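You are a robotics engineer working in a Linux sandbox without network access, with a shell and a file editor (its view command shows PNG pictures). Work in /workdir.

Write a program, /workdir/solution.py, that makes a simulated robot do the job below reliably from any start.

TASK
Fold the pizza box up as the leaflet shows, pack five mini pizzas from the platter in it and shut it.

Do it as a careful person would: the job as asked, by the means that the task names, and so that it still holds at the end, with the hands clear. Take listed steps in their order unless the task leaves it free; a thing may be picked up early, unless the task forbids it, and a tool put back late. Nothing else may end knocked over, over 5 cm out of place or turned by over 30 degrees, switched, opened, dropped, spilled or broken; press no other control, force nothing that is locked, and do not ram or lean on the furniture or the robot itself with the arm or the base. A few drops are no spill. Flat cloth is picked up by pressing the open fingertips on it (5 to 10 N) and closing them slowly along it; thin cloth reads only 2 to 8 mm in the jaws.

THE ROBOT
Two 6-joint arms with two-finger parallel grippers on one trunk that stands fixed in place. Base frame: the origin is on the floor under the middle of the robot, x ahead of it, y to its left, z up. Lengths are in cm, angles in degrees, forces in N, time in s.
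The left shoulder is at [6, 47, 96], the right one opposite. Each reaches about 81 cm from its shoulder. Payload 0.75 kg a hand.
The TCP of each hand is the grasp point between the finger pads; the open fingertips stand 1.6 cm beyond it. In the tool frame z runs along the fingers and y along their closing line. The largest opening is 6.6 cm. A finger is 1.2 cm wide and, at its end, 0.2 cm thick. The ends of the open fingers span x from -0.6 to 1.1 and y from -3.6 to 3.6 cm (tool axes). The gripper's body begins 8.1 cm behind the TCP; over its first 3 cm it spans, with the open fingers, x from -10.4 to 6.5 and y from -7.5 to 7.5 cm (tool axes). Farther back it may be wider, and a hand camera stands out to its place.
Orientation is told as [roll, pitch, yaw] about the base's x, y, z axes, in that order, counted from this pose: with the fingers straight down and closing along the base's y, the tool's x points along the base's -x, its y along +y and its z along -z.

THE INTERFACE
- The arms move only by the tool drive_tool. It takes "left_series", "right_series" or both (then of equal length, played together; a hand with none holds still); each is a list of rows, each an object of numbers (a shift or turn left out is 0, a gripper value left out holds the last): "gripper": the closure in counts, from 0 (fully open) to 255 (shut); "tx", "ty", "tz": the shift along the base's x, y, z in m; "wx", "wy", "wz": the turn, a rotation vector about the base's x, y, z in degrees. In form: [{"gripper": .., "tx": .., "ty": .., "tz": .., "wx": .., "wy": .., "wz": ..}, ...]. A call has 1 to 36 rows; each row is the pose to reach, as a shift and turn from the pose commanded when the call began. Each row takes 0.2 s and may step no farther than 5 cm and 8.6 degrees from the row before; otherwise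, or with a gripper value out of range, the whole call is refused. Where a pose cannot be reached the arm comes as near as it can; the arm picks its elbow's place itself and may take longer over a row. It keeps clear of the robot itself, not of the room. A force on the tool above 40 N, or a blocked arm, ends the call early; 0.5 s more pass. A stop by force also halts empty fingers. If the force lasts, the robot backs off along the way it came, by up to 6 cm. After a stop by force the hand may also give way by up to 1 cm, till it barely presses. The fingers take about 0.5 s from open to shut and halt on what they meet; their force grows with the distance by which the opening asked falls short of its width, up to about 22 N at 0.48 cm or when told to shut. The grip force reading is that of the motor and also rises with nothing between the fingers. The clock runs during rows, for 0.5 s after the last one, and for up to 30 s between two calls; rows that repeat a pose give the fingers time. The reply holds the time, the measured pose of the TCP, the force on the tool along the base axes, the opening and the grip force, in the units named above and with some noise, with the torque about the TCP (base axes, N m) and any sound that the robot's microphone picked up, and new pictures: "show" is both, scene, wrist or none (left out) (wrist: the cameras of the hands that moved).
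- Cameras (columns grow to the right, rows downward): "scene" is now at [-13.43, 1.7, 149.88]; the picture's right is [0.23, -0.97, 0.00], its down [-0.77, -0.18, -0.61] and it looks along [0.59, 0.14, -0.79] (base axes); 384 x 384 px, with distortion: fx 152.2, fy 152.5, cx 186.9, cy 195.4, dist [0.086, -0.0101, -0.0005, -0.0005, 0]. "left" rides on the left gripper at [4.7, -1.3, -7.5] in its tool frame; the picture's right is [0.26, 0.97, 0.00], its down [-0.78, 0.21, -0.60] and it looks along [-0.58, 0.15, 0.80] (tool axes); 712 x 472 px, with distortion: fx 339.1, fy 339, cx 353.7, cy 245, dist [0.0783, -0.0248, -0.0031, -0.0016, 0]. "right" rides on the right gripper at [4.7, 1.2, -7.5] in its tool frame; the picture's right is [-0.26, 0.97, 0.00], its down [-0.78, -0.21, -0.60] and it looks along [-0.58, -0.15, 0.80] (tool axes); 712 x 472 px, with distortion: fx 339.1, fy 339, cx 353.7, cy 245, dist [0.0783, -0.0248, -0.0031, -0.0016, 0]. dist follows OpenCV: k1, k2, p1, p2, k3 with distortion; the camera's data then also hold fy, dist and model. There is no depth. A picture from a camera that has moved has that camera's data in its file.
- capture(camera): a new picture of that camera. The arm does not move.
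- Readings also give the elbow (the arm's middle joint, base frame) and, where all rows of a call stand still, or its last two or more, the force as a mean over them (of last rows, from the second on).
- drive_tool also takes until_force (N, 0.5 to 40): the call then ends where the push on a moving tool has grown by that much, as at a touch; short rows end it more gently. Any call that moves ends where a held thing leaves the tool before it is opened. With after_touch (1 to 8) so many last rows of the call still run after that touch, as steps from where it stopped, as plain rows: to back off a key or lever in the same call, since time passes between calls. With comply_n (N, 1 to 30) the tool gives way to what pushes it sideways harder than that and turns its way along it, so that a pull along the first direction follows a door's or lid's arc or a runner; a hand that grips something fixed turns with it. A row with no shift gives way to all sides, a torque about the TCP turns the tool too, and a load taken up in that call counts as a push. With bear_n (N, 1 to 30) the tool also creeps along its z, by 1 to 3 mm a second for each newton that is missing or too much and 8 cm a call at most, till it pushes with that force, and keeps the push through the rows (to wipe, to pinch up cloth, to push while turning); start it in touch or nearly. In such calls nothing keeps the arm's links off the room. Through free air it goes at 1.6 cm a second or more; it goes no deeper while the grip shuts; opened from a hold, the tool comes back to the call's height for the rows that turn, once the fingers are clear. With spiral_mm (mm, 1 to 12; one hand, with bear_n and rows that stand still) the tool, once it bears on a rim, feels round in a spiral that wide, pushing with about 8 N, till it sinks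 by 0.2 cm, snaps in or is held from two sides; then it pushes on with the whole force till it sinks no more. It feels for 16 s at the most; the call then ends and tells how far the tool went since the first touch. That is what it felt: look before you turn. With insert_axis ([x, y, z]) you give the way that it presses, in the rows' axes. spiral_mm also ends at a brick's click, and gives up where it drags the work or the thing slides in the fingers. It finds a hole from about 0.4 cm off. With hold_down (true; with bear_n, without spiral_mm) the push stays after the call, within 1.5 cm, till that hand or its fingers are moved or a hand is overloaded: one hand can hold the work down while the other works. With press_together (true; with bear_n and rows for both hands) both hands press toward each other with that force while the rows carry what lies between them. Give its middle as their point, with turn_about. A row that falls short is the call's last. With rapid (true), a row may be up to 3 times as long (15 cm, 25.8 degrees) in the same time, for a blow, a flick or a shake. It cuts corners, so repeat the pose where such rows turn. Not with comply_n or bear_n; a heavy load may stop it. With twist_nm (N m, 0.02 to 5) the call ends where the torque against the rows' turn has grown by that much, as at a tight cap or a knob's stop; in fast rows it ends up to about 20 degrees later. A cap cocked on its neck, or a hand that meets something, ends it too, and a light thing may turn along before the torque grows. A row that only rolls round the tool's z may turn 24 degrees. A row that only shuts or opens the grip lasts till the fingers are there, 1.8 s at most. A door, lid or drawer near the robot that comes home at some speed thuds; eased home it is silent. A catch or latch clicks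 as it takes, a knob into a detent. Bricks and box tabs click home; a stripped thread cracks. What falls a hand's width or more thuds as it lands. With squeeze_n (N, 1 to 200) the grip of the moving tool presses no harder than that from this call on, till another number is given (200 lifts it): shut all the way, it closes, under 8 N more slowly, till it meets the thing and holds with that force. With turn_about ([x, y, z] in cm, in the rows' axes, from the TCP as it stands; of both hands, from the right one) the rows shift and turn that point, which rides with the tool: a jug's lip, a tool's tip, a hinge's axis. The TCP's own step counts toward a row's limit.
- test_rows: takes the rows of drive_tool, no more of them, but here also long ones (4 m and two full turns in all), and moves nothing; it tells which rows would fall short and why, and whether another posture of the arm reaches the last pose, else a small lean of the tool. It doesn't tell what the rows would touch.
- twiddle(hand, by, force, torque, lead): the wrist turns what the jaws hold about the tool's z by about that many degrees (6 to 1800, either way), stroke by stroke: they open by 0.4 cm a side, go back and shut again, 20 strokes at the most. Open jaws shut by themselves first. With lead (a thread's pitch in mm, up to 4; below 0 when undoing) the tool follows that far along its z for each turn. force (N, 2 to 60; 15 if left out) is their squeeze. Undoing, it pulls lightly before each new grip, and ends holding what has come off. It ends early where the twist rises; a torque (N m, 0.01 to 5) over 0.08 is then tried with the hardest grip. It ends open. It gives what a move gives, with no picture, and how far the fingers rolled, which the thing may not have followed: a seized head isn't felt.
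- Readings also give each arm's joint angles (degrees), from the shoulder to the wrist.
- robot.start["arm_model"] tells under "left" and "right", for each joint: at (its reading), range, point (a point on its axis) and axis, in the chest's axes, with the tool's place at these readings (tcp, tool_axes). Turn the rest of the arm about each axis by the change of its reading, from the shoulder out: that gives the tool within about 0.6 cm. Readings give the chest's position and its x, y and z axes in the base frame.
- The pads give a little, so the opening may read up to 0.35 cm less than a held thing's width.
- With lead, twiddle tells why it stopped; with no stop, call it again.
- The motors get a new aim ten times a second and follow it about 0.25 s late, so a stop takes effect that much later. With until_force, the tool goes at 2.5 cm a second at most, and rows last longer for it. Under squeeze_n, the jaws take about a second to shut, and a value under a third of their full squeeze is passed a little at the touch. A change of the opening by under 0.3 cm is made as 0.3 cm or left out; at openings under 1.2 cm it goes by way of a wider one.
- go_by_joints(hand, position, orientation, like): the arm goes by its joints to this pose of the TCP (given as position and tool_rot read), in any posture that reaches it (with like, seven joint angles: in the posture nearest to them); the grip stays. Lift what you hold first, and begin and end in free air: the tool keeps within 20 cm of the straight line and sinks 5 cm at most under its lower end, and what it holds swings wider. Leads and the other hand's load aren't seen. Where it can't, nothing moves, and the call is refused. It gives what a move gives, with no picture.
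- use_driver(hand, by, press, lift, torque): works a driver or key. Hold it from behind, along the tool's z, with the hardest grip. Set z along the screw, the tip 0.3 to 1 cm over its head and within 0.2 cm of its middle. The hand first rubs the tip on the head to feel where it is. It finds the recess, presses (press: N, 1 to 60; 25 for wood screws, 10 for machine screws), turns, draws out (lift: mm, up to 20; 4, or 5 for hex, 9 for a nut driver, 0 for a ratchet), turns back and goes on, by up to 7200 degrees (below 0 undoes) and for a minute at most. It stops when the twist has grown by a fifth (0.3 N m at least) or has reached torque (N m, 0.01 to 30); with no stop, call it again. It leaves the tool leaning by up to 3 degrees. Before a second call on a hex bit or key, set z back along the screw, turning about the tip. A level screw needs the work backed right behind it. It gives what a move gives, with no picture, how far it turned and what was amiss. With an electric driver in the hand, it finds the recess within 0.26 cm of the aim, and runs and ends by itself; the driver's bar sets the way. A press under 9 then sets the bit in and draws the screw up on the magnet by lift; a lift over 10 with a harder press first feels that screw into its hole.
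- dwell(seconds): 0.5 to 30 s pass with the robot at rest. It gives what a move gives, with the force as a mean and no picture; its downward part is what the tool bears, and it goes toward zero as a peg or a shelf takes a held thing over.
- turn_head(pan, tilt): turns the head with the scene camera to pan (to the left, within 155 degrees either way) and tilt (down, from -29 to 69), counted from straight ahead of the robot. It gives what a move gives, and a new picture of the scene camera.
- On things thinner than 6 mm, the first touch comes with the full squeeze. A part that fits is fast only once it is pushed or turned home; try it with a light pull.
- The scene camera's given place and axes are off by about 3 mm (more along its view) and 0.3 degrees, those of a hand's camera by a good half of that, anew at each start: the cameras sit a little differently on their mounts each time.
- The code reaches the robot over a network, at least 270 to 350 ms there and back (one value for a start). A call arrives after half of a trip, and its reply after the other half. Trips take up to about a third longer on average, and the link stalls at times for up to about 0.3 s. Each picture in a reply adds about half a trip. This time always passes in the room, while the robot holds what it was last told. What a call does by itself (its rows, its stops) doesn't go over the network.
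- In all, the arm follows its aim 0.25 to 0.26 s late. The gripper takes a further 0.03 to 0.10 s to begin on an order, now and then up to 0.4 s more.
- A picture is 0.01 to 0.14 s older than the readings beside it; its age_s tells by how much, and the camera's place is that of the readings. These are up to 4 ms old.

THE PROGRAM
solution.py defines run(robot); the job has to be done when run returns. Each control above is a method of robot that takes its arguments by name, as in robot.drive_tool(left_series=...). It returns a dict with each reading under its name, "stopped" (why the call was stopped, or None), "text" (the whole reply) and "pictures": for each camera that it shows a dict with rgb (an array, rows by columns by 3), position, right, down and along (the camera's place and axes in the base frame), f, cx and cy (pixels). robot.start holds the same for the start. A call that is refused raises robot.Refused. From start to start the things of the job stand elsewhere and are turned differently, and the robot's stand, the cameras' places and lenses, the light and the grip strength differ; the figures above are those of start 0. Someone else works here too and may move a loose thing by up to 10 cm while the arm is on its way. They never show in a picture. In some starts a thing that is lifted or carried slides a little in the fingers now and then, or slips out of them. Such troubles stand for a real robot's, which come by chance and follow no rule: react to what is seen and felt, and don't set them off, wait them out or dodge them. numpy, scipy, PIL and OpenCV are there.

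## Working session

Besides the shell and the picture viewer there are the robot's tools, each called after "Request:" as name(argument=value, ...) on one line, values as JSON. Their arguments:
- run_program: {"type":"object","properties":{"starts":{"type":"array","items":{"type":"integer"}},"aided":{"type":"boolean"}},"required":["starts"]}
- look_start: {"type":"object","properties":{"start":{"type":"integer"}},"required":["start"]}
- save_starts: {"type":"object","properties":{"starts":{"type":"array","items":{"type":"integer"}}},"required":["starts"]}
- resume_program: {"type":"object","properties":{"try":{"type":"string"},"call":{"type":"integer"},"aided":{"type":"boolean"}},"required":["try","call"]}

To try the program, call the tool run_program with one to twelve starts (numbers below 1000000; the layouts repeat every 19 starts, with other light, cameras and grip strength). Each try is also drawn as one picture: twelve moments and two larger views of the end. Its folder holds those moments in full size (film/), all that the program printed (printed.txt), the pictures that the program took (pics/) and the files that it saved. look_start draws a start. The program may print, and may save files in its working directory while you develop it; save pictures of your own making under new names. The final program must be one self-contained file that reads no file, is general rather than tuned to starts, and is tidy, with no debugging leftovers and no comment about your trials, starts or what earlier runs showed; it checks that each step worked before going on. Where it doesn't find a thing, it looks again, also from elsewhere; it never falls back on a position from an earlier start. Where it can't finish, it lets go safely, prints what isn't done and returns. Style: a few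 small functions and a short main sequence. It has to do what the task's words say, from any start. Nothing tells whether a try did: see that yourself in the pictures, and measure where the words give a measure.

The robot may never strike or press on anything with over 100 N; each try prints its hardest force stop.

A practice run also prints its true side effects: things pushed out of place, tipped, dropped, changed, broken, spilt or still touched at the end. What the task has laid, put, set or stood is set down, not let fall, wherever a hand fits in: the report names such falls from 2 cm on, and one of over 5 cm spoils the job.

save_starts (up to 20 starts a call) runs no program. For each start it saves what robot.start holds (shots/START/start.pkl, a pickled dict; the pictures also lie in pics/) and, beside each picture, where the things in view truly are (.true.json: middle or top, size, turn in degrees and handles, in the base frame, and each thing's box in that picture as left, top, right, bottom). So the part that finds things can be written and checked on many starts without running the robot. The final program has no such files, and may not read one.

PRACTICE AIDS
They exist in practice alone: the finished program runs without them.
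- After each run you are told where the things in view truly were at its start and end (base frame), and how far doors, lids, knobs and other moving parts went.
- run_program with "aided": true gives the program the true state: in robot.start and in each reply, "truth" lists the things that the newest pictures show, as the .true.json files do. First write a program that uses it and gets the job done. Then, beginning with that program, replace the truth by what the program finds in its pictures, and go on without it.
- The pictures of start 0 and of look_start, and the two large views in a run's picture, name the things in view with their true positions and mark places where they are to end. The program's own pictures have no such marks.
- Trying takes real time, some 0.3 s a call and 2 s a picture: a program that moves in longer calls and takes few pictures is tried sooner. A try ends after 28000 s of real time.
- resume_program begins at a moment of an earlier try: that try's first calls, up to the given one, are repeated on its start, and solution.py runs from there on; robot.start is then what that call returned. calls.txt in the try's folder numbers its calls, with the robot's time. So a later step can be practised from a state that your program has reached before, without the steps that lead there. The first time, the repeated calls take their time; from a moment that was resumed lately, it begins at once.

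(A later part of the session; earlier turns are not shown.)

```bash
cd /workdir; cat src/a_arm.py
```

```text
"""Fold a pizza box from its flat blank, pack five mini pizzas in it and shut it.

Lengths are in cm, forces in N, angles in degrees; joint vectors are in radians.
The box's own axes are u (across), v (from the front wall to the lid) and z (up).
"""
import cv2
import numpy as np
from scipy.optimize import least_squares
from scipy.spatial.transform import Rotation

UP = np.array([0.0, 0.0, 1.0])
NO_PUSH = np.zeros(3)


class Trouble(Exception):
    """A step did not go as planned."""


# ---------------------------------------------------------------- rotations

def rz(a):
    c, s = np.cos(a), np.sin(a)
    return np.array([[c, -s, 0], [s, c, 0], [0, 0, 1.0]])


def ry(a):
    c, s = np.cos(a), np.sin(a)
    return np.array([[c, 0, s], [0, 1.0, 0], [-s, 0, c]])


def rotvec(turn):
    return Rotation.from_matrix(turn).as_rotvec()


def rotation(vector):
    return Rotation.from_rotvec(vector).as_matrix()


def cos_sin(degrees):
    return np.cos(np.radians(degrees)), np.sin(np.radians(degrees))


def heading(v):
    return np.degrees(np.arctan2(v[1], v[0]))


def wrapped(degrees):
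    return (degrees + 180) % 360 - 180


def steps(first, last, size):
    """Values after first, up to last, no more than size apart."""
    return np.linspace(first, last, int(abs(last - first) / size) + 2)[1:]


# ---------------------------------------------------------------- the arms

DOWN = np.diag([-1.0, 1.0, -1.0])
OPEN = 6.6
TIP = 1.6
UPPER_ARM, FOREARM, HAND, ELBOW_BEND = 30.594, 30.0, 19.97, np.radians(11.31)
LIMITS = np.radians([[-175, 175], [-104, 70], [26, 178], [-175, 175], [-105, 126], [-175, 175]])
GIVE = np.radians([0.75, 0.15, 0.15, 0.8, 0.4, 0.0]) / 100
ERROR_SIZE = np.r_[np.radians([1, 1, 1, 2.5, 2.5, 2.5]), [0.2] * 3, np.radians([0.2, 0.2, 0.2, 0.1, 0.5])]


def pointing(azimuth, tilt, roll=0.0):
    """Tool axes with the fingers leaning by tilt from straight down toward azimuth."""
    return rz(np.radians(azimuth)) @ ry(-np.radians(tilt)) @ rz(np.radians(roll)) @ DOWN


class Arm:
    """Kinematics of one arm, with the errors of its readings and the sag of its soft joints.

    error holds six joint offsets, the shift and turn of the hand camera, and two bends under weight.
    """

    def __init__(self, name, reply):
        self.name, self.sign = name, 1.0 if name == 'right' else -1.0
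        self.shoulder = np.array([6.0, -47.0 * self.sign, 96.0])
        self.error, self.softness, self.lags = np.zeros(14), np.ones((2, 6)), []
        self.gap = OPEN
        self.read(reply)
        self.halt()

    def read(self, reply):
        rough = np.radians(np.delete(reply[self.name + '_joint angles'], 2))
        axes = Rotation.from_euler('xyz', reply[self.name + '_tool_rot'], degrees=True).as_matrix() @ DOWN
        fine = self.inverse(np.array(reply[self.name + '_position']), axes, rough)
        self.q = rough if fine is None or np.abs(fine - rough).max() > 0.02 else fine
        self.width = reply[self.name + '_grip_width']

    def halt(self):
        """Take the present place as the goal; the commanded pose is then known only roughly."""
        self.goal, self.way, self.push, self.adrift = self.q.copy(), np.zeros(6), NO_PUSH, True
        self.command = self.forward(self.q + self.lead(self.q))

    def chain(self, q):
        """TCP, tool axes, and the axis and place of each joint."""
        s = self.sign
        waist = rz(s * q[0])
        elbow = self.shoulder + waist @ ry(q[1] + ELBOW_BEND)[:, 2] * UPPER_ARM
        fore = waist @ ry(q[1] + q[2])
        wrist = elbow + fore[:, 2] * FOREARM
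        rolled = fore @ rz(s * q[3])
        axes = rolled @ ry(q[4]) @ rz(s * q[5])
        hinges = np.array([s * UP, waist[:, 1], waist[:, 1], s * fore[:, 2], rolled[:, 1], s * axes[:, 2]])
        return wrist + axes[:, 2] * HAND, axes, hinges, np.array([self.shoulder] * 2 + [elbow] + [wrist] * 3)

    def forward(self, q):
        return self.chain(q)[:2]

    def inverse(self, p, axes, near):
        w = p - axes[:, 2] * HAND - self.shoulder
        span = np.linalg.norm(w)
        if span > UPPER_ARM + FOREARM - 0.05:
            return None
        waist = np.arctan2(w[1], w[0])
        elbow = np.arccos(np.clip((span ** 2 - UPPER_ARM ** 2 - FOREARM ** 2) / (2 * UPPER_ARM * FOREARM), -1, 1))
        upper = np.arctan2(np.hypot(w[0], w[1]), w[2]) - np.arctan2(FOREARM * np.sin(elbow), UPPER_ARM + FOREARM * np.cos(elbow))
        m = (rz(waist) @ ry(upper + elbow)).T @ axes
        rolls, pitch = np.arctan2([m[1, 2], m[2, 1]], [m[0, 2], -m[2, 0]]), np.arccos(np.clip(m[2, 2], -1, 1))
        postures = []
        for flip in (0, 1):
            a, b = self.sign * ((rolls + flip * np.pi + np.pi) % (2 * np.pi) - np.pi)
            postures.append(np.array([self.sign * waist, upper - ELBOW_BEND, elbow + ELBOW_BEND, a, pitch * (1 - 2 * flip), b]))
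        return postures[0] if near is None else min(postures, key=lambda q: np.abs(q - near).sum())

    def weight(self, q):
        """Torque of the arm's own weight at each joint, in N m."""
        _, axes, hinges, places = self.chain(q)
        torque = np.zeros(6)
        for mass, centre, joints in ((0.8, (places[1] + places[2]) / 2, 2), (0.9, places[2] * 0.45 + places[3] * 0.55, 3),
                                     (0.75, places[3] + axes[:, 2] * 8, 6)):
            arm = centre - places
            torque[:joints] += mass * 0.0981 * (hinges[:, 1] * arm[:, 0] - hinges[:, 0] * arm[:, 1])[:joints]
        return torque

    def offset(self, q):
        """True joint angles less their readings."""
        torque = self.weight(q)
        return self.error[:6] + [0, 0, self.error[12] * (torque[2] - 3.3), 0, self.error[13] * torque[4], 0]

    def pose(self, q):
        """The true TCP and tool axes at the readings q."""
        return self.forward(q + self.offset(q))

    def solve(self, p, axes, near=None):
        """The readings at which the tool truly has this pose."""
        q = self.inverse(p, axes, near)
        if q is None or np.any(q < LIMITS[:, 0]) or np.any(q > LIMITS[:, 1]):
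            raise Trouble('the %s hand cannot reach %s' % (self.name, np.round(p)))
        return q - self.offset(q)

    def camera(self, picture, q):
        """The true axes and place of the hand camera in a picture taken at the readings q."""
        (p0, axes0), (p1, axes1), (axes, eye) = self.forward(q), self.pose(q), camera_of(picture)
        return axes1 @ rotation(self.error[9:12]) @ axes0.T @ axes, p1 + axes1 @ (axes0.T @ (eye - p0) + self.error[6:9])

    def sag_and_friction(self, q):
        torque = self.weight(q)
        return np.radians([-0.148 * torque * [0, 1, 1, 0, 0, 0],
                           self.way * (np.abs(torque) * [0, 0.112, 0.125, 0, 0, 0] + [0.1, 0, 0, 0.2, 0.19, 0.2])])

    def lead(self, q):
        """How far the command has to run ahead for the joints to come to rest at q."""
        return (self.sag_and_friction(q) * self.softness).sum(0)

    def strain(self, q, push):
        """The further lead that makes the fingertips push with this force."""
        p, axes, hinges, places = self.chain(q)
        return GIVE * (np.cross(hinges, p + axes[:, 2] * TIP - places) @ push)

    def learn_softness(self):
        """Refit the sag and friction of shoulder and elbow from a free move that has just ended."""
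        self.lags.append((self.sag_and_friction(self.goal), self.inverse(*self.command, self.goal) - self.q))
        for j in (1, 2):
            model = np.array([parts[:, j] for parts, _ in self.lags]) / np.radians(0.2)
            found = np.array([lag[j] for _, lag in self.lags]) / np.radians(0.2)
            self.softness[:, j] = np.linalg.solve(model.T @ model + 25 * np.eye(2), model.T @ found + 25)

    def aim(self, q, gap, push):
        """Make q the goal; gives the pose and gap to command for it."""
        strain = self.strain(q, push)
        moved = q + strain - self.goal - self.strain(self.goal, self.push)
        self.way = np.clip(self.way + moved / np.radians(0.12), -1, 1)
        if push[2] < -9:
            self.way[1:3] = np.sign(strain[1:3])
        self.goal, self.push, self.gap = q, push, gap
        return (*self.forward(q + self.lead(q) + strain), self.gap)

    def line(self, row, poses, step=1.0, turn=5.0):
        """A plan of rows (joints, gap, push) from a row along straight lines through poses (TCP, axes, gap, push)."""
        q, _, push0 = row
        (p0, axes0), plan = self.pose(q), []
        for p, axes, gap, push in poses:
            spin = rotvec(axes @ axes0.T)
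            count = max(np.linalg.norm(p - p0) / step, np.linalg.norm(push - push0) / 8, np.degrees(np.linalg.norm(spin)) / turn)
            for s in np.linspace(0, 1, int(count - 0.02) + 2)[1:]:
                before, q = q, self.solve(p0 + (p - p0) * s, rotation(spin * s) @ axes0, q)
                if np.abs(q - before).max() > 0.5:
                    raise Trouble('the %s wrist would flip near %s' % (self.name, np.round(p)))
                plan.append((q, gap, push0 + (push - push0) * s))
            p0, axes0, push0 = p, axes, push
        return plan

    def swing(self, q1, gap):
        """A plan of rows that turns all joints evenly to q1, in a low arch."""
        q0 = self.goal
        poses = [self.forward(q0 + (q1 - q0) * s) for s in np.linspace(0, 1, 11)]
        count = 10 * max(max(np.linalg.norm(a[0] - b[0]) / 2.8, np.degrees(np.linalg.norm(rotvec(a[1] @ b[1].T))) / 6)
                         for a, b in zip(poses, poses[1:]))
        arch = np.array([0, -min(0.006 * count, 0.06), 0, 0, 0, 0])
        return [(q0 + (q1 - q0) * s + arch * np.sin(np.pi * s), gap, NO_PUSH) for s in np.linspace(0, 1, int(count) + 2)[1:]]


class Rig:
    """Sends plans to the robot and keeps track of what each arm was told."""

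    def __init__(self, robot):
        self.robot, self.heard = robot, ''
        self.arms = self.left, self.right = Arm('left', robot.start), Arm('right', robot.start)

    def note(self, reply):
        for arm in self.arms:
            arm.read(reply)
        self.heard += ''.join(line for line in reply['text'].split('\n') if line.startswith('heard'))
        return reply

    def fly(self, arm, q, gap):
        """Go through free air to the joints q; where posture or commanded pose is in doubt, set both anew."""
        self.play(arm, arm.swing(q, gap))
        if arm.adrift or np.abs(arm.q - q).max() > 0.35:
            p, axes = arm.command
            self.note(self.robot.go_by_joints(hand=arm.name, position=p.tolist(), like=np.insert(np.degrees(q), 2, 0).tolist(),
                                              orientation=Rotation.from_matrix(axes @ DOWN).as_euler('xyz', degrees=True).tolist()))
            arm.adrift = False

    def play(self, arm, plan, **options):
        """Play a plan of one arm; gives the last reply."""
        rows = self.spaced([{arm: arm.aim(*row)} for row in plan])
        for _ in range(len(rows) // 36 + 8):
            part = rows[:36]
            series = {arm.name + '_series': [self.row(arm, *row[arm]) for row in part] for arm in part[0]}
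            reply = self.note(self.robot.drive_tool(**series, **options))
            for arm in part[0]:
                arm.command = part[-1][arm][:2]
                arm.adrift |= 'out of reach' in reply['text']
            rows = self.resume(reply['stopped'], rows) if reply['stopped'] else rows[36:]
            if not rows:
                return reply
        raise Trouble('the move kept being stopped')

    def resume(self, why, rows):
        """The rows still to play after a stop. Card that springs from the fingers is no reason to give up."""
        if 'left the tool' not in why:
            for arm in self.arms:
                arm.halt()
            raise Trouble(why)
        pressing = {arm: (*arm.command, arm.gap) for arm in self.arms if arm.push.any()}
        for arm in self.arms:
            arm.command, arm.adrift = arm.forward(arm.q + arm.lead(arm.q)), True
        return self.spaced([{**pressing, **row} for row in rows[int(why.split('row ')[1].split()[0]) - 1:]])

    @staticmethod
    def spaced(rows):
        """The poses to command, with more put in where one row would step too far."""
        was, spaced = {arm: arm.command for arm in rows[0]}, []
        for now in rows:
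            change = {arm: (now[arm][0] - was[arm][0], rotvec(now[arm][1] @ was[arm][1].T)) for arm in now}
            count = max(max(np.linalg.norm(shift) / 4.8, np.linalg.norm(spin) / 0.145) for shift, spin in change.values())
            spaced += [{arm: (was[arm][0] + shift * s, rotation(spin * s) @ was[arm][1], now[arm][2]) for arm, (shift, spin) in change.items()}
                       for s in np.linspace(0, 1, int(count) + 2)[1:]]
            was = now
        return spaced

    @staticmethod
    def row(arm, p, axes, gap):
        values = np.clip(255 * (1 - gap / OPEN), 0, 255), *(p - arm.command[0]) / 100, *np.degrees(rotvec(axes @ arm.command[1].T))
        return dict(zip(('gripper', 'tx', 'ty', 'tz', 'wx', 'wy', 'wz'), map(float, values)))
```

```bash
cd /workdir; cat src/b_see.py
```

```text
# ---------------------------------------------------------------- the box

CARD = 0.3
TABLE = 74.0


def mirrored(points):
    return points + [(-u, v) for u, v in points[::-1]]


def make_panels():
    """name: (parent, a point of the crease, direction from the crease outward, outline), all in the flat blank."""
    panels = {
        'base': (None, (0, 0), (0, 0), mirrored([(9.65, -10.16), (9.65, 10.16)])),
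        'front': ('base', (0, -10.16), (0, -1), mirrored([(9.75, -14.96), (9.75, -10.16)])),
        'top': ('front', (0, -14.96), (0, -1), mirrored([(9.3, -15.64), (9.3, -14.96)])),
        'inner': ('top', (0, -15.64), (0, -1), mirrored([(9.2, -20.2), (9.3, -15.64)])),
        'back': ('base', (0, 10.16), (0, 1), mirrored([(9.65, 10.16), (9.65, 14.96)])),
        'lid': ('back', (0, 14.96), (0, 1), mirrored([(9.2, 14.96), (9.2, 34.3)])),
        'flap': ('lid', (0, 34.3), (0, 1), mirrored([(8.75, 34.3), (7.6, 38.4)]))}
    for s, k in ((-1, '-'), (1, '+')):
        for name, parent, crease, out, outline in (
                ('side', 'base', (9.65, 0), (1, 0), [(9.65, -9.83), (14.45, -9.83), (14.45, 9.83), (9.65, 9.83)]),
                ('front ear', 'side' + k, (0, -9.83), (0, -1), [(9.95, -15.75), (13.1, -15.75), (14.3, -13.95), (14.3, -9.83), (9.95, -9.83)]),
                ('back ear', 'side' + k, (0, 9.83), (0, 1), [(9.95, 9.83), (14.3, 9.83), (14.3, 13.5), (13.2, 15.35), (9.95, 15.35)]),
                ('wing', 'lid', (9.2, 26), (1, 0), [(9.2, 15.5), (10.4, 15.85), (11.5, 16.8), (12.4, 18.2), (13.15, 20.1), (13.15, 32.3), (9.2, 33.7)])):
            panels[name + k] = (parent, (s * crease[0], crease[1]), (s * out[0], out[1]), [(s * u, v) for u, v in outline[::s]])
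    return panels


PANELS = make_panels()
NAMES = list(PANELS)
OUTLINES = [np.array(panel[3], float) for panel in PANELS.values()]
EDGES = [np.roll(outline, -1, 0) - outline for outline in OUTLINES]
OUTWARD = [np.c_[e[:, 1], -e[:, 0]] / np.linalg.norm(e, axis=1, keepdims=True) for e in EDGES]


def make_samples():
    """Points on the panels' outlines and on the two slots: panel, u, v, outward u, outward v, is a slot."""
    samples = [(0, s * u, -9.55, 0, 1, 1) for s in (-1, 1) for u in np.linspace(3.8, 6.8, 8)]
    for i in range(len(NAMES)):
        for corner, edge, out in zip(OUTLINES[i], EDGES[i], OUTWARD[i]):
            count = max(1, round(np.linalg.norm(edge) / 0.6))
            samples += [(i, *(corner + edge * (k + 0.5) / count), *out, 0) for k in range(count)]
    return np.array(samples)


SAMPLES = make_samples()


def flat(v):
    return np.array([v[0], v[1], 0.0])


def family(names):
    """Indices of these panels and of all that hang on them."""
    names = set(names)
    for name, panel in PANELS.items():
        if panel[0] in names:
            names.add(name)
    return [NAMES.index(name) for name in names]


class Box:
    """Where the box is and how far each crease is folded."""

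    def __init__(self, place, yaw, angles=None):
        self.place, self.yaw = np.array(place, float), wrapped(yaw)
        self.angles = dict(dict.fromkeys(NAMES[1:], 0.0), **(angles or {}))
        self.axes = rz(np.radians(yaw))

    def but(self, shift=(0, 0), turn=0.0, angles=None):
        return Box(self.place + flat(shift), self.yaw + turn, {**self.angles, **(angles or {})})

    def world(self, p):
        return self.place + np.asarray(p, float) @ self.axes.T

    def local(self, p):
        return (p - self.place) @ self.axes

    def hand(self, pose):
        """A hand's pose (TCP, axes, gap, push) taken from the box's axes to the base frame."""
        p, axes, gap, push = pose
        return self.world(p), self.axes @ axes, gap, self.axes @ push

    def frames(self):
        """For each panel, the turn and shift that take points of the flat blank to the base frame."""
        turns, shifts = [self.axes], [self.place + UP * CARD / 2]
        for name, (parent, crease, out, _) in list(PANELS.items())[1:]:
            (c, s), e, h, i = cos_sin(self.angles[name]), flat(out), flat(crease), NAMES.index(parent)
            fold = np.eye(3) + (c - 1) * (np.outer(e, e) + np.outer(UP, UP)) + s * (np.outer(UP, e) - np.outer(e, UP))
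            turns.append(turns[i] @ fold)
            shifts.append(shifts[i] + turns[i] @ (h - fold @ h))
        return np.array(turns), np.array(shifts)

    def point(self, name, p):
        """A point of a panel, given as in the flat blank, in the box's own axes."""
        return self.local(carry(self.frames(), [NAMES.index(name)], [p])[0])


def carry(frames, panels, points):
    return np.einsum('nij,nj->ni', frames[0][panels], points) + frames[1][panels]


def first_hit(frames, eye, points):
    """The nearest panel on each ray from eye through a point (or -1), and the share of the way to the point."""
    nearest, which = np.full(len(points), np.inf), np.full(len(points), -1)
    for i, (turn, shift) in enumerate(zip(*frames)):
        start, ray = (eye - shift) @ turn, (points - eye) @ turn
        share = -start[2] / np.where(np.abs(ray[:, 2]) < 1e-9, 1e-9, ray[:, 2])
        outside = (start[:2] + share[:, None] * ray[:, :2]) @ OUTWARD[i].T - (OUTLINES[i] * OUTWARD[i]).sum(1)
        hit = (share > 0) & (share < nearest) & (outside.max(1) < 0.17)
        nearest[hit], which[hit] = share[hit], i
    return which, nearest


# ---------------------------------------------------------------- seeing

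SILHOUETTE, OVERLAP, SLOT, CREASE = range(4)
CELL, HALF = 0.5, 90
GRID = np.stack(np.meshgrid(np.arange(-20, 100, CELL), np.arange(-80, 110, CELL), indexing='ij'), -1)


def camera_of(picture):
    u, _, v = np.linalg.svd(np.array([picture['right'], picture['down'], picture['along']]).T)
    return u @ v, np.array(picture['position'], float)


def unit(v):
    return v / (np.linalg.norm(v, axis=-1, keepdims=True) + 1e-9)


class View:
    """A picture and the pose of its camera. Its layers are tan-ness, log brightness and 'not the robot'."""

    def __init__(self, picture, axes, eye):
        self.picture, self.axes, self.eye = picture, axes, eye
        rgb = cv2.GaussianBlur(picture['rgb'].astype(np.float32), (0, 0), 0.8)
        total = rgb.sum(2) + 25
        tan, bright = (rgb[..., 0] - rgb[..., 2]) / total, np.percentile(total, 85)
        self.grey = np.percentile(tan[total > 0.7 * bright], 10)
        robot = (total < 0.45 * bright) & (tan < self.grey + 0.06) | (total < 0.17 * bright)
        self.layers = np.dstack([tan, np.log(total), ~robot]).astype(np.float32)

    def project(self, points, nudge=np.zeros(6)):
        """Pixels of points; nudge turns and shifts the camera. Points outside its field go far off."""
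        c, pic = (points - self.eye - nudge[3:]) @ rotation(nudge[:3]) @ self.axes, self.picture
        x, y = c[..., 0] / np.maximum(c[..., 2], 0.01), c[..., 1] / np.maximum(c[..., 2], 0.01)
        r2 = np.minimum(x * x + y * y, 3.0)
        k1, k2, p1, p2, k3 = pic['dist']
        gain = 1 + r2 * (k1 + r2 * (k2 + r2 * k3))
        return np.stack([pic['f'] * (x * gain + 2 * p1 * x * y + p2 * (r2 + 2 * x * x)) + pic['cx'],
                         pic['fy'] * (y * gain + 2 * p2 * x * y + p1 * (r2 + 2 * y * y)) + pic['cy']], -1)

    def from_above(self, image, height, grid=GRID):
        """The image laid on a level plane."""
        pixels = self.project(np.dstack([grid, np.full(grid.shape[:2], height)])).clip(-9, 9999).astype(np.float32)
        return cv2.remap(image, pixels[..., 0], pixels[..., 1], cv2.INTER_LINEAR)


def visible_edges(view, box, nudge=np.zeros(6)):
    """The samples of the box's outline that the view should show: their panel, point, pixel, normal and kind."""
    frames, eye = box.frames(), view.eye + nudge[3:]
    panel, slot = SAMPLES[:, 0].astype(int), SAMPLES[:, 5] > 0
    point = np.c_[SAMPLES[:, 1:3], np.zeros(len(panel))]
    out, face = np.einsum('nij,nj->ni', frames[0][panel, :, :2], SAMPLES[:, 3:5]), frames[0][panel, :, 2]
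    along, ray = np.cross(face, out), unit(carry(frames, panel, point) - eye)
    across = unit(np.cross(along, ray))
    across *= np.where((across * out).sum(1) < 0, -1, 1)[:, None]
    facing = (face * ray).sum(1)
    point[:, 2] = CARD / 2 * np.where(slot, -np.sign(facing), np.sign((across * face).sum(1)))
    place = carry(frames, panel, point)
    inside, (beyond, share), farther = first_hit(frames, eye, place - across * 0.4)[0], \
        first_hit(frames, eye, place + across * 0.45), first_hit(frames, eye, place + across * 0.9)[0]
    depth = (share - 1) * np.linalg.norm(place - eye, axis=1)
    level = (beyond >= 0) & (np.abs(depth) < 0.5) & ((frames[0][beyond, :, 2] * face).sum(1) > 0.94)
    kind = np.select([slot, level, (beyond < 0) & (farther < 0)], [SLOT, CREASE, SILHOUETTE], OVERLAP)
    pixel = view.project(place, nudge)
    normal = unit(view.project(place + along * 0.1, nudge) - pixel)[:, ::-1] * [1, -1]
    normal *= np.sign((normal * (view.project(place + across * 0.1, nudge) - pixel)).sum(1))[:, None]
    seen = (inside == panel) & (np.abs(facing) > 0.12) & ((kind != OVERLAP) | (beyond >= 0) & (depth > -0.8))
    seen &= (pixel > 3).all(1) & (pixel < np.array(view.layers.shape[1::-1]) - 4).all(1)
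    return panel[seen], point[seen], pixel[seen], normal[seen], kind[seen]


def match_edges(view, pixel, normal, kind, reach):
    """Seek each edge along its normal: how many pixels off it lies, how strong it is, and whether it is in sight."""
    span = np.arange(-reach - 8, reach + 9, dtype=np.float32)
    at = (pixel[:, None] + normal[:, None] * span[None, :, None]).astype(np.float32)
    tan, light, clear = cv2.remap(view.layers, at[..., 0], at[..., 1], cv2.INTER_LINEAR).transpose(2, 0, 1)
    middle = np.arange(8, len(span) - 8)

    def mean(layer, first, last):
        return np.mean([layer[:, middle + k] for k in range(first, last + 1)], 0)

    in_sight = np.minimum(mean(clear, -7, -3), mean(clear, 3, 7)) > 0.7
    step = (mean(tan, -3, -1) - mean(tan, 1, 3)) / 0.05 * np.clip((mean(tan, -7, -4) - mean(tan, 4, 7)) / 0.07, 0, 1)
    shade = np.abs(mean(light, -2, -1) - mean(light, 1, 2)) / 0.05
    slit = (np.minimum(mean(tan, -8, -6), mean(tan, 6, 8)) - mean(tan, -3, 3)) / 0.02
    groove = (np.minimum(mean(light, -8, -5), mean(light, 5, 8)) - mean(light, -2, 2)) / 0.03
    score = np.choose(kind[:, None], [step, shade, slit, groove]) * in_sight
    best = np.argmax(np.minimum(score, 4 + 0.2 * score) * (1 - 0.4 * (span[middle] / (reach + 1)) ** 2), 1).clip(1, len(middle) - 2)
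    a, b, c = (score[np.arange(len(best)), best + k] for k in (-1, 0, 1))
    fine = np.clip(0.5 * (a - c) / np.minimum(a - 2 * b + c, -1e-6), -0.5, 0.5)
    return span[middle][best] + fine, b * (b >= np.maximum(a, c)), in_sight[:, reach]


class Fit:
    """Lays the box on a view. The unknowns: a nudge of the camera (6), of the box (3) and of the free creases."""

    def __init__(self, view, box, camera, pose, creases, reaches, ignore=()):
        self.view, self.start, self.creases = view, box, list(creases)
        self.prior = np.r_[[np.radians(camera[0])] * 3, [camera[1]] * 3, pose[0], pose[0], pose[1], list(creases.values())]
        self.x, self.agreement, self.count = np.zeros(len(self.prior)), 0.0, 0
        self.covariance = np.diag(self.prior ** 2)
        for reach in reaches:
            self.refine(reach, family(ignore))
        self.box, self.nudge = self.box_at(self.x), self.x[:6]

    def box_at(self, x):
        return self.start.but(x[6:8], x[8], {n: self.start.angles[n] + d for n, d in zip(self.creases, x[9:])})

    def refine(self, reach, ignore):
        edges = visible_edges(self.view, self.box_at(self.x), self.x[:6])
        kinds = [SILHOUETTE] if reach > 16 else [SILHOUETTE, SLOT] if reach > 8 else range(4)
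        use = np.isin(edges[4], kinds) & ~np.isin(edges[0], ignore)
        if use.sum() < 10:
            self.agreement, self.count = 0.0, 0
            return
        panel, point, pixel, normal, kind = (e[use] for e in edges)
        off, strength, in_sight = match_edges(self.view, pixel, normal, kind, reach)

        def misses(x):
            return ((self.view.project(carry(self.box_at(x).frames(), panel, point), x[:6]) - pixel) * normal).sum(1) - off

        x0, miss0 = self.x, misses(self.x)
        slope = np.array([(misses(x0 + d) - miss0) / d.sum() for d in np.diag(self.prior * 1e-3)]).T
        trust = (strength > 1) * np.array([1, 0.4, 1, 0.4])[kind] / (2.5 + reach / 5) ** 2
        for scale in np.maximum(reach / np.array([1, 2, 4, 4, 6, 6]), 1):
            miss = miss0 + slope @ (self.x - x0)
            weight = trust / (1 + (miss / scale) ** 2) ** 2
            self.covariance = np.linalg.inv(slope.T @ (slope * weight[:, None]) + np.diag(self.prior ** -2))
            self.x = self.x - self.covariance @ (slope.T @ (weight * miss) + self.x / self.prior ** 2)
        expected = slope[in_sight & (kind == SILHOUETTE), 6:9]
        found = slope[in_sight & (kind == SILHOUETTE) & (strength > 1) & (np.abs(miss) < 2.2), 6:9]
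        self.count = len(found)
        self.agreement = np.linalg.eigvals(np.linalg.solve(expected.T @ expected + np.diag([200, 200, 8]), found.T @ found)).real.min()

    @property
    def good(self):
        """Whether enough of the outline was found, for every way in which the box could be off."""
        return self.count >= 25 and self.agreement > 0.35


def scan_crease(view, box, name, low, high, nudge):
    """The angle of one crease at which its panels' edges lie best on the picture."""
    def evidence(angle):
        panel, _, pixel, normal, kind = visible_edges(view, box.but(angles={name: angle}), nudge)
        mine = np.isin(panel, family([name])) & (kind != CREASE)
        if not mine.any():
            return 0.0
        off, strength, in_sight = match_edges(view, pixel[mine], normal[mine], kind[mine], 4)
        found = np.clip(strength / 2, 0, 1) * np.exp(-(off / 2.5) ** 2)
        return (np.where(kind[mine] == SILHOUETTE, found - 0.4, 0.6 * found - 0.2) * in_sight).sum()

    return max(np.arange(low, high + 0.1, 2.0), key=lambda a: evidence(a) - ((a - box.angles[name]) / 30) ** 2)


def track(view, box, unsure):
    """Refit the box in a hand camera's view; unsure gives the range of each crease that may have moved."""
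    loose = {name: 1.5 for name, angle in box.angles.items() if angle and name not in unsure}
    fits = [Fit(view, box, (0.1, 0.05), (1.5, 5), {}, reaches, unsure) for reaches in ((12, 6, 4), (40, 24, 12, 6, 4))]
    fit = max(fits, key=lambda f: f.count)
    box = fit.box
    for name, (low, high) in unsure.items():
        box = box.but(angles={name: scan_crease(view, box, name, low, high, fit.nudge)})
    return Fit(view, box, (0.1, 0.05), (0.5, 2), {**loose, **dict.fromkeys(unsure, 5.0)}, (6, 4, 4))


def card_map(view):
    """The table from above: 1 where it looks like card, -1 where it is bare, 0 where it is hidden."""
    tan, light, clear = view.from_above(view.layers, TABLE + CARD).transpose(2, 0, 1)
    near = (clear > 0.9) & (np.abs(GRID - [42, 5]) < [20, 50]).all(-1)
    bare = np.percentile(tan[near & (light > np.median(light[near]) - 0.1)], 25)
    return (np.clip((tan - bare - 0.065) / 0.03, -1, 1) * (clear > 0.5)).astype(np.float32)


def shadow(box, eye, margin=0.0):
    """The box as seen from eye, on a square of grid cells round its place."""
    frames, image = box.frames(), np.zeros((2 * HALF + 1, 2 * HALF + 1), np.uint8)
    for i, outline in enumerate(OUTLINES):
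        corners = carry(frames, [i] * len(outline), np.c_[outline, np.zeros(len(outline))])
        corners = eye + (corners - eye) * ((TABLE + CARD - eye[2]) / (corners[:, 2:] - eye[2]))
        cells = np.round(((corners - box.place)[:, 1::-1] / CELL + HALF) * 16).astype(np.int32)
        cv2.fillPoly(image, [cells], 1, shift=4)
    size = 2 * int(margin / CELL) + 1
    return cv2.dilate(image, cv2.getStructuringElement(cv2.MORPH_ELLIPSE, (size, size))).astype(np.float32)


def covers(box, eye, points, margin):
    """Which points of the table the box hides from eye."""
    cells = np.round((points - box.place)[:, :2] / CELL + HALF).astype(int).clip(0, 2 * HALF)
    return shadow(box, eye, margin)[cells[:, 0], cells[:, 1]] > 0


def find_box(view, box, yaws, within):
    """The pose, no farther than within from box, at which its shape fits a view of the table best; None if it fits nowhere."""
    seen, best = card_map(view), (0.4, None)
    allowed = np.linalg.norm(GRID - box.place[:2], axis=-1) < within
    for yaw in yaws:
        turned = Box(box.place, yaw, box.angles)
        inner, outer = shadow(turned, view.eye), shadow(turned, view.eye, 2.5)
        score = cv2.filter2D(seen, -1, (inner - 1.5 * (outer - inner)) / inner.sum(), borderType=cv2.BORDER_CONSTANT) * allowed
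        if score.max() > best[0]:
            best = score.max(), Box([*GRID[np.unravel_index(score.argmax(), score.shape)], box.place[2]], yaw, box.angles)
    return best[1]


def square(centre, half, cell):
    """A grid of points on a square."""
    ticks = np.arange(-round(half / cell), round(half / cell) + 1) * cell
    return np.stack(np.meshgrid(centre[0] + ticks, centre[1] + ticks, indexing='ij'), -1)


def redness(view, height, grid):
    """How red the picture is on a level plane; card, wood and the table give about 0."""
    red, green, blue = view.from_above(view.picture['rgb'].astype(np.float32), height, grid).transpose(2, 0, 1)
    return (red - 2 * green + blue) / (red + green + blue + 25)


def find_pizzas(view, centre, half):
    """The places of the pizzas in a square round centre, clearest first: red discs with a paler ring all round."""
    grid, patch = square(centre, half, 0.25), square((0, 0), 4, 0.25)
    red, radius = redness(view, centre[2], grid), np.linalg.norm(patch, axis=-1)
    disc, ring = (radius > 0.7) & (radius < 1.9), (radius > 2.8) & (radius < 3.9)
    halves = [patch @ cos_sin(angle) > 0.5 for angle in range(0, 360, 60)]
    score = np.min([cv2.filter2D(red, -1, (disc & h) / (disc & h).sum() - (ring & h) / (ring & h).sum()) for h in halves], 0)
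    peaks = (score > 0.035) & (score == cv2.dilate(score, np.ones((25, 25))))
    return [np.array([*p, centre[2]]) for p in grid[peaks][np.argsort(-score[peaks])]]


def sauce_centre(view, place):
    """The exact middle of a pizza in a close view, or None if its sauce is not seen whole."""
    grid = square(place, 3.2, 0.05)
    red = cv2.GaussianBlur(redness(view, place[2], grid), (0, 0), 1)
    sauce = (red > 0.55 * np.percentile(red, 92)) & (np.linalg.norm(grid - place[:2], axis=-1) < 2.9)
    hull = cv2.convexHull(grid[sauce].astype(np.float32))
    middle, radius = cv2.minEnclosingCircle(hull)
    return np.array([*middle, place[2]]) if 1.6 < radius < 2.5 and cv2.contourArea(hull) > 2.6 * radius ** 2 else None
```

```bash
cd /workdir; cat src/c_moves.py
```

```text
# ---------------------------------------------------------------- movements
# A pose is (TCP, tool axes, gap of the jaws, push of the fingertips), in the box's own axes.
# A movement is a list of stages. The hand flies to its first pose and then goes in straight lines.

SKIN = CARD / 2
WALL = 5.1
ACROSS, FORWARD = flat((1, 0)), flat((0, -1))
BETWEEN_TIPS = np.array([0.3, 0, TIP])
FLAPS = {'side-': ((-9.65, 5), FORWARD, 4.8), 'side+': ((9.65, 7), FORWARD, 4.8), 'front': ((0, -10.16), ACROSS, 10.04),
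         'inner': ((0, -15.64), ACROSS, 4.56), 'flap': ((0, 34.3), ACROSS, 4.1),
         'wing-': ((-9.2, 26), FORWARD, 3.95), 'wing+': ((9.2, 26), FORWARD, 3.95)}


def stage(*poses, step=1.0, turn=5.0, **options):
    return poses, step, turn, options


def pose(point, axes, spot, gap, push=NO_PUSH):
    """The pose that puts a spot of the tool at a point."""
    return point - axes @ spot, axes, gap, push


def jaws(out, along, rise, lean):
    """Tool axes that close along out, raised by rise, with the fingers leaning toward along; and the side of the outer finger."""
    (c, s), (lean_c, lean_s) = cos_sin(rise), cos_sin(lean)
    closing, fingers = out * c + UP * s, (out * s - UP * c) * lean_c + along * lean_s
    outer = 1 if np.cross(closing, fingers) @ along < 0 else -1
    return np.array([np.cross(outer * closing, fingers), outer * closing, fingers]).T, outer


def lowest(axes, gap, sides=(-1, 1)):
    """The lowest spot of the fingertips."""
    corners = np.array([(x, side * (gap / 2 + y), TIP) for x in (-0.2, 0.8) for y in (0, 0.25) for side in sides])
    height = corners @ axes[2]
    return corners[height < height.min() + 0.03].mean(0)


def pad(gap, side, lean):
    """The spot at the end of one finger's pad."""
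    return BETWEEN_TIPS + [np.clip(lean / 10, -0.5, 0.5), side * gap / 2, 0]


def flap(name):
    """Where a crease is worked, the directions outward and along it, and the length of its flap."""
    crease, along, length = FLAPS[name]
    return flat(crease) + UP * SKIN, flat(PANELS[name][2]), along, length


def wall_axes(out, angle):
    """The directions up a wall that is folded by angle, and away from its outer face."""
    c, s = cos_sin(angle)
    return out * c + UP * s, out * s - UP * c


def folded(name, point, **angles):
    return Box((0, 0, 0), 0, angles).point(name, point)


def spring_back(angle):
    """About where a crease comes to rest after it was folded so far."""
    return 0.56 * (angle - 10)


def pressing(point, axes, force, away=UP * 8):
    """Press on a point with shut fingers; then leave."""
    def at(shift, push=NO_PUSH):
        return pose(point + shift, axes, lowest(axes, 0), 0, push)

    return [stage(at(UP * 6.5), at(UP * 0.7), at(UP * 0), at(UP * 0, -UP * force)),
            stage(at(UP * 0), at(UP * 0.7), at(away), step=2)]


def dragging(spot, shift, turn, axes, force=11):
    """Press open fingertips on a spot of the card, and slide and turn it."""
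    def at(share, lift, push=NO_PUSH):
        turned = rz(np.radians(turn * share)) @ axes
        return pose(spot + shift * share + UP * (CARD + lift), turned, lowest(turned, OPEN), OPEN, push)

    pull = force * (0.5 * shift / (np.linalg.norm(shift) + 0.5) - UP)
    return [stage(at(0, 8), at(0, 0.7), at(0, 0), at(0, 0, -UP * force)),
            stage(*[at(share, 0, pull) for share in (*steps(0, 1, 0.15), 1, 1)], step=1.2),
            stage(at(1, 0, -UP * force), at(1, 0), at(1, 0.7), at(1, 8), step=2)]


def curl_path(length, angle, top, steepest=36):
    """One fingertip stays on the card behind a crease while the other pad sweeps the flap up to top.

    Gives how far behind the crease, and the rise of the closing line, the gap and the flap's angle along the way.
    """
    def face(radius, a):
        c, s = cos_sin(a)
        return np.array([behind + radius * c + SKIN * s, radius * s - SKIN * c - SKIN])

    def rise_for(edge, depth):
        return heading(edge) - np.degrees(np.arcsin(min(depth / np.linalg.norm(edge), 1)))

    behind = min(6.15 - length * cos_sin(angle)[0] - SKIN * cos_sin(angle)[1], length + 0.5)
    rise = max(-2.5, rise_for(face(length, angle), max(length - behind * cos_sin(steepest)[1], 0.8)))
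    depth, path, radius = face(length, angle) @ cos_sin(rise + 90), [], None
    for a in np.arange(angle, top + 0.5, 5):
        if radius is None:
            rise = max(rise, rise_for(face(length, a), depth))
            if rise > steepest and a - steepest < 58:
                break
            rise = min(rise, steepest)
            gap = face(length, a) @ cos_sin(rise)
            radius = behind * cos_sin(rise)[1] if a - rise > 90 else None
        if radius is not None:
            rise, gap = heading(face(radius, a)), np.linalg.norm(face(radius, a))
            if face(length, a) @ cos_sin(rise) < 0.3:
                break
        path.append((rise, gap, a))
    return behind, path


def curling(name, angle, top, lean):
    """Fold a flap farther with one hand, which holds the card down as it does so."""
    crease, out, along, length = flap(name)
    behind, path = curl_path(length, max(angle, 0), top)

    def at(rise, gap, lift=0.0, press=0.0, squeeze=0.0):
        axes, outer = jaws(out, along, rise, lean)
        return pose(crease - out * (behind + 0.1) + UP * (SKIN + lift), axes, lowest(axes, gap, [-outer]), gap - squeeze,
                    -UP * press - out * 5 * (squeeze > 0))

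    first, (last, gap, end) = path[0][0], path[-1]
    sweep = [at(rise, gap - 0.1, 0, 28, 0.35) for rise, gap, _ in path]
    leave = max(last, 22) if end - last > 90 else last
    return [stage(at(first, OPEN, 7), at(first, OPEN, 1), at(first, OPEN), at(first, OPEN, 0, 28)),
            stage(*sweep[:1] * 3, squeeze_n=9),
            stage(*sweep, squeeze_n=9 if path[0][2] - first < 45 else 200),
            stage(*[at(r, g, 0, 6) for r, g in np.linspace((last, gap), (leave, OPEN), 5)], at(leave, OPEN, 0.5), at(leave, OPEN, 6), squeeze_n=200)]


def stroking(name, angle, top, lean, slant=5, preload=6, stiffness=1.0):
    """Get one pad under the raised edge of a wall, and push the wall over to top."""
    crease, out, along, length = flap(name)
    axes, outer = jaws(out, along, -slant, lean)

    def at(point, push=NO_PUSH):
        return pose(point, axes, pad(OPEN, outer, lean), OPEN, push)

    def edge(a):
        return crease + np.dot((length, SKIN), wall_axes(out, a))

    def tip(a):
        depth = np.interp(a, [50, 85], [min(edge(angle)[2] - 0.05, 1.2), 1.2])
        return edge(a) - depth * (UP + out * np.tan(np.radians(slant)) if a < 90 - slant else wall_axes(out, a)[0])

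    def pushing(a):
        amounts = np.interp(a, [35, 70], [preload, 0]), stiffness * np.interp(a - angle, [0, 15, 145], [0, 3.5, 10])
        return at(tip(a), -np.dot(amounts, wall_axes(out, a)))

    near = tip(angle) + out * 0.7
    back = [tip(a) + wall_axes(out, a)[1] * 0.3 for a in np.linspace(top, max(spring_back(top) - 11, 60), 5)[1:]]
    return [stage(at(flat(near) + UP * (near[2] + 7)), at(near + UP), at(near), at(tip(angle)), *[pushing(angle)] * 2),
            stage(*map(pushing, steps(angle, top, 8)), pushing(top)),
            stage(*map(at, back), at(back[-1] + UP * 5), step=1.5)]


def tucking_ear(side, end, wall, angle, top, lean):
    """Swing the ear at one end of a raised side inward with one fingertip; the other finger stays outside the side."""
    up_wall, off_wall = wall_axes(ACROSS * side, wall)
    ahead = -FORWARD * end
    crease = np.array([side * 9.65, end * 9.83, SKIN]) + up_wall * 2.7
    axes, outer = jaws(ACROSS * side, -ahead, 0, lean)

    def at(a, off=0.0, lift=0.0):
        c, s = cos_sin(a)
        off += SKIN + np.interp(a, [0, 60, 90, 140], [0.9, 0.8, 0.5, 0.25])
        point = crease + (ahead * c - off_wall * s) * 3.9 + (ahead * s + off_wall * c) * off
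        gap = np.clip((crease - point) @ off_wall + 0.7, 0, OPEN)
        return pose(point + UP * lift, axes, pad(gap, -outer, 0), gap)

    rest = top / 2 - 5
    return [stage(at(angle, 1, 5), at(angle, 1)),
            stage(at(angle), *map(at, steps(angle, top, 10)), at(top), at(top)),
            stage(*[at(a, 0.3) for a in steps(top, rest, 20)], at(rest, 0.5, 5), step=1.5)]


def clamping(side, lean):
    """Grip a side and hold it a little past upright; then let it go."""
    axes, _ = jaws(ACROSS * side, FORWARD, 3, lean)

    def at(out, height, gap, press=0):
        return pose([side * (9.65 + out), 4, height], axes, BETWEEN_TIPS, gap, -UP * press)

    return [stage(at(0.8, 8, 5), at(0.8, 1.3, 5), at(0.4, 1.3, 3), at(0.1, 1.3, 1.5), *[at(-0.05, 1.3, 0)] * 3, at(-0.05, 1.3, 0, 6)),
            stage(at(-0.05, 1.3, 0), at(-0.05, 1.3, 2), *[at(0.75, 1.3, 5)] * 2, at(0.75, 8.3, 5), step=1.5)]


def rolling(wall, roll, lean):
    """Stand the front wall up and fold its inner part level over the ears; then on down, till the tabs seat in their slots."""
    def over(wall, roll, slant, off=None, lift=0.0, force=5.0):
        off, top = np.interp(roll, [0, 100], [0.3, 0]) if off is None else off, min(max(roll / 2, roll - 12), 90)
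        point = folded('inner', [0, -19.2, -SKIN - off], front=wall, top=top, inner=roll - top)
        axes, outer = jaws(FORWARD, ACROSS, -slant, lean)
        clear = 0.25 - (point - flap('front')[0]) @ wall_axes(FORWARD, wall)[1]
        gap = np.clip(clear / cos_sin(wall + slant)[1], 4.4 if roll < 91 else 0, OPEN)
        return pose(point + UP * lift, axes, pad(gap, -outer, lean), gap, -wall_axes(FORWARD, wall + roll)[1] * force)

    def astride(height, slant, span, gap, press=0):
        axes, outer = jaws(FORWARD, ACROSS, -slant, lean + 7)
        point = [0, -10.31 + (5 - height) * np.tan(np.radians(min(slant, 0))), height]
        return pose(point, axes, pad(span, outer, lean + 7), gap, -UP * press)

    def slowly(*poses, **options):
        return stage(*[p for p in poses for _ in range(4)], step=0.4, turn=3, **options)

    return [stage(over(wall, roll, 27, 1.8, 4, 0), over(wall, roll, 27, 1.8, 0, 0), over(wall, roll, 27, 0.5, 0, 0),
                  *[over(a, roll, 27, 0.4, 0, 2) for a in np.linspace(wall, 88, 4)]),
            stage(*[over(88, a, 27) for a in (20, 50, 70) if a > roll], over(88, max(roll, 82), 27), step=0.6),
            stage(over(88, 95, 26), over(89, 120, 20), over(90, 130, 15), step=0.6),
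            slowly(astride(1.9, 5, 3, 3), astride(2, -12, 3, 3), astride(2, -12, 3, 0), astride(2, -6, 2.4, 0), astride(2, 0, 1, 0)),
            slowly(astride(2, 0, 1, 0), astride(2, 0, 1, 0, 6), astride(1.9, 0, 1, 0, 12), astride(1.7, 0, 1, 0, 16), squeeze_n=8),
            stage(astride(1.7, 0, 1, 0), *[astride(1.9, 0, 1.6, 3)] * 3, astride(8, 0, 1.6, 3), squeeze_n=200)]


def raising_lid(angle, lean, top=85):
    """Take the lid by its near wing, bring it upright to break the crease of the back wall, and ease it back."""
    def at(a, gap, shift=NO_PUSH):
        axes, _ = jaws(-ACROSS, FORWARD, 0, lean - np.interp(a, [20, 85], [0, 28]))
        return pose(folded('lid', [-9.15, 27, 2.2], back=a) + shift, axes, [0.3, 0, 1.0], gap)

    rest = top / 2 - 5
    return [stage(at(angle, 3.5, UP * 6), at(angle, 3.5)),
            stage(*[at(angle, 0)] * 5, squeeze_n=10),
            stage(*[at(a, 0) for a in (*steps(angle, top, 7), top, top, *steps(top, rest, 9))], step=1.5),
            stage(*[at(rest, 3)] * 3, at(rest, 3, FORWARD * 5 + UP * 6), step=1.5, squeeze_n=200)]


def swinging_lid(back, lid, azimuth):
    """Push the lid up from behind with shut fingers and over to 130, then to 158 degrees; then leave."""
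    axes = pointing(azimuth, 40)

    def at(a, behind=0.0, lift=0.0):
        wall = min(a - lid, 86)
        point = folded('lid', [0, np.interp(a, [60, 120], [32.8, 31]), -0.2], back=wall, lid=a - wall)
        return pose(point + [0, behind, lift], axes, [np.interp(a, [100, 140], [-0.2, 0.8]), 0, TIP], 0)

    start = back + lid
    return [stage(at(start, 5, 4), at(start, 4, -1.5), at(start, 0.5, -1), *map(at, steps(start, 130, 5)), step=1.5),
            stage(*map(at, steps(130, 158, 5)), step=1.5),
            stage(at(158, 3, 3), step=1.5)]


def backing(azimuth):
    """Set shut fingers behind the back wall, so that the box cannot slide; then leave."""
    def at(v, height):
        return pose([0, v, height], pointing(azimuth, 8), [-0.25, 0, TIP], 0)

    return [stage(at(15, 10), at(12, 3.6), at(10.3, 3.6)), stage(at(13, 4), at(14, 12), step=1.5)]


def tucking_flap(angle, lean):
    """Take the half shut lid over by its flap; then bend the flap in behind the front wall and down."""
    axes, outer = jaws(-FORWARD, ACROSS, 40, lean)

    def at(lid, a, force=0, off=0.0, shift=NO_PUSH):
        point = folded('flap', [0, 36.8, -SKIN - off], back=88, lid=lid - 88, flap=a)
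        return pose(point + shift, axes, pad(5.5, -outer, lean), 5.5, -FORWARD * force)

    way = (160, 75, 1), (161, 88, 2), (162, 100, 3), (166, 102, 3), (170, 102, 3), (173, 100, 3), (173, 75, 0)
    return [stage(at(158, angle, 0, 0.5, -5 * axes[:, 2]), at(158, angle, 0, 0.5), at(158, angle), at(158, angle + 10)),
            stage(*[at(*w) for w in way for _ in range(3)], step=0.3, turn=2),
            stage(at(173, 75, 0, 0, FORWARD * 3 + UP * 5), step=1.5)]


def moving_pizza(source, grip, target, release):
    """Take a pizza by its rim, carry it just over the wall and set it down."""
    def at(middle, axes, gap, height=None):
        return pose(middle if height is None else flat(middle) + UP * height, axes, [0.3, 0, 1.35], gap)

    high = WALL + 2
    return [stage(at(source, grip, OPEN, source[2] + 5), *[at(source, grip, OPEN)] * 2, step=1.2),
            stage(*[at(source, grip, 0)] * 6, squeeze_n=4.5),
            stage(at(source, grip, 0, high), at(target, release, 0, high), step=2),
            stage(at(target, release, 0, target[2] + 1), *[at(target, release, 0)] * 2, step=1.5),
            stage(*[at(target, release, 6)] * 3, at(target, release, 6, high + 2), step=1.5, squeeze_n=200)]
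```

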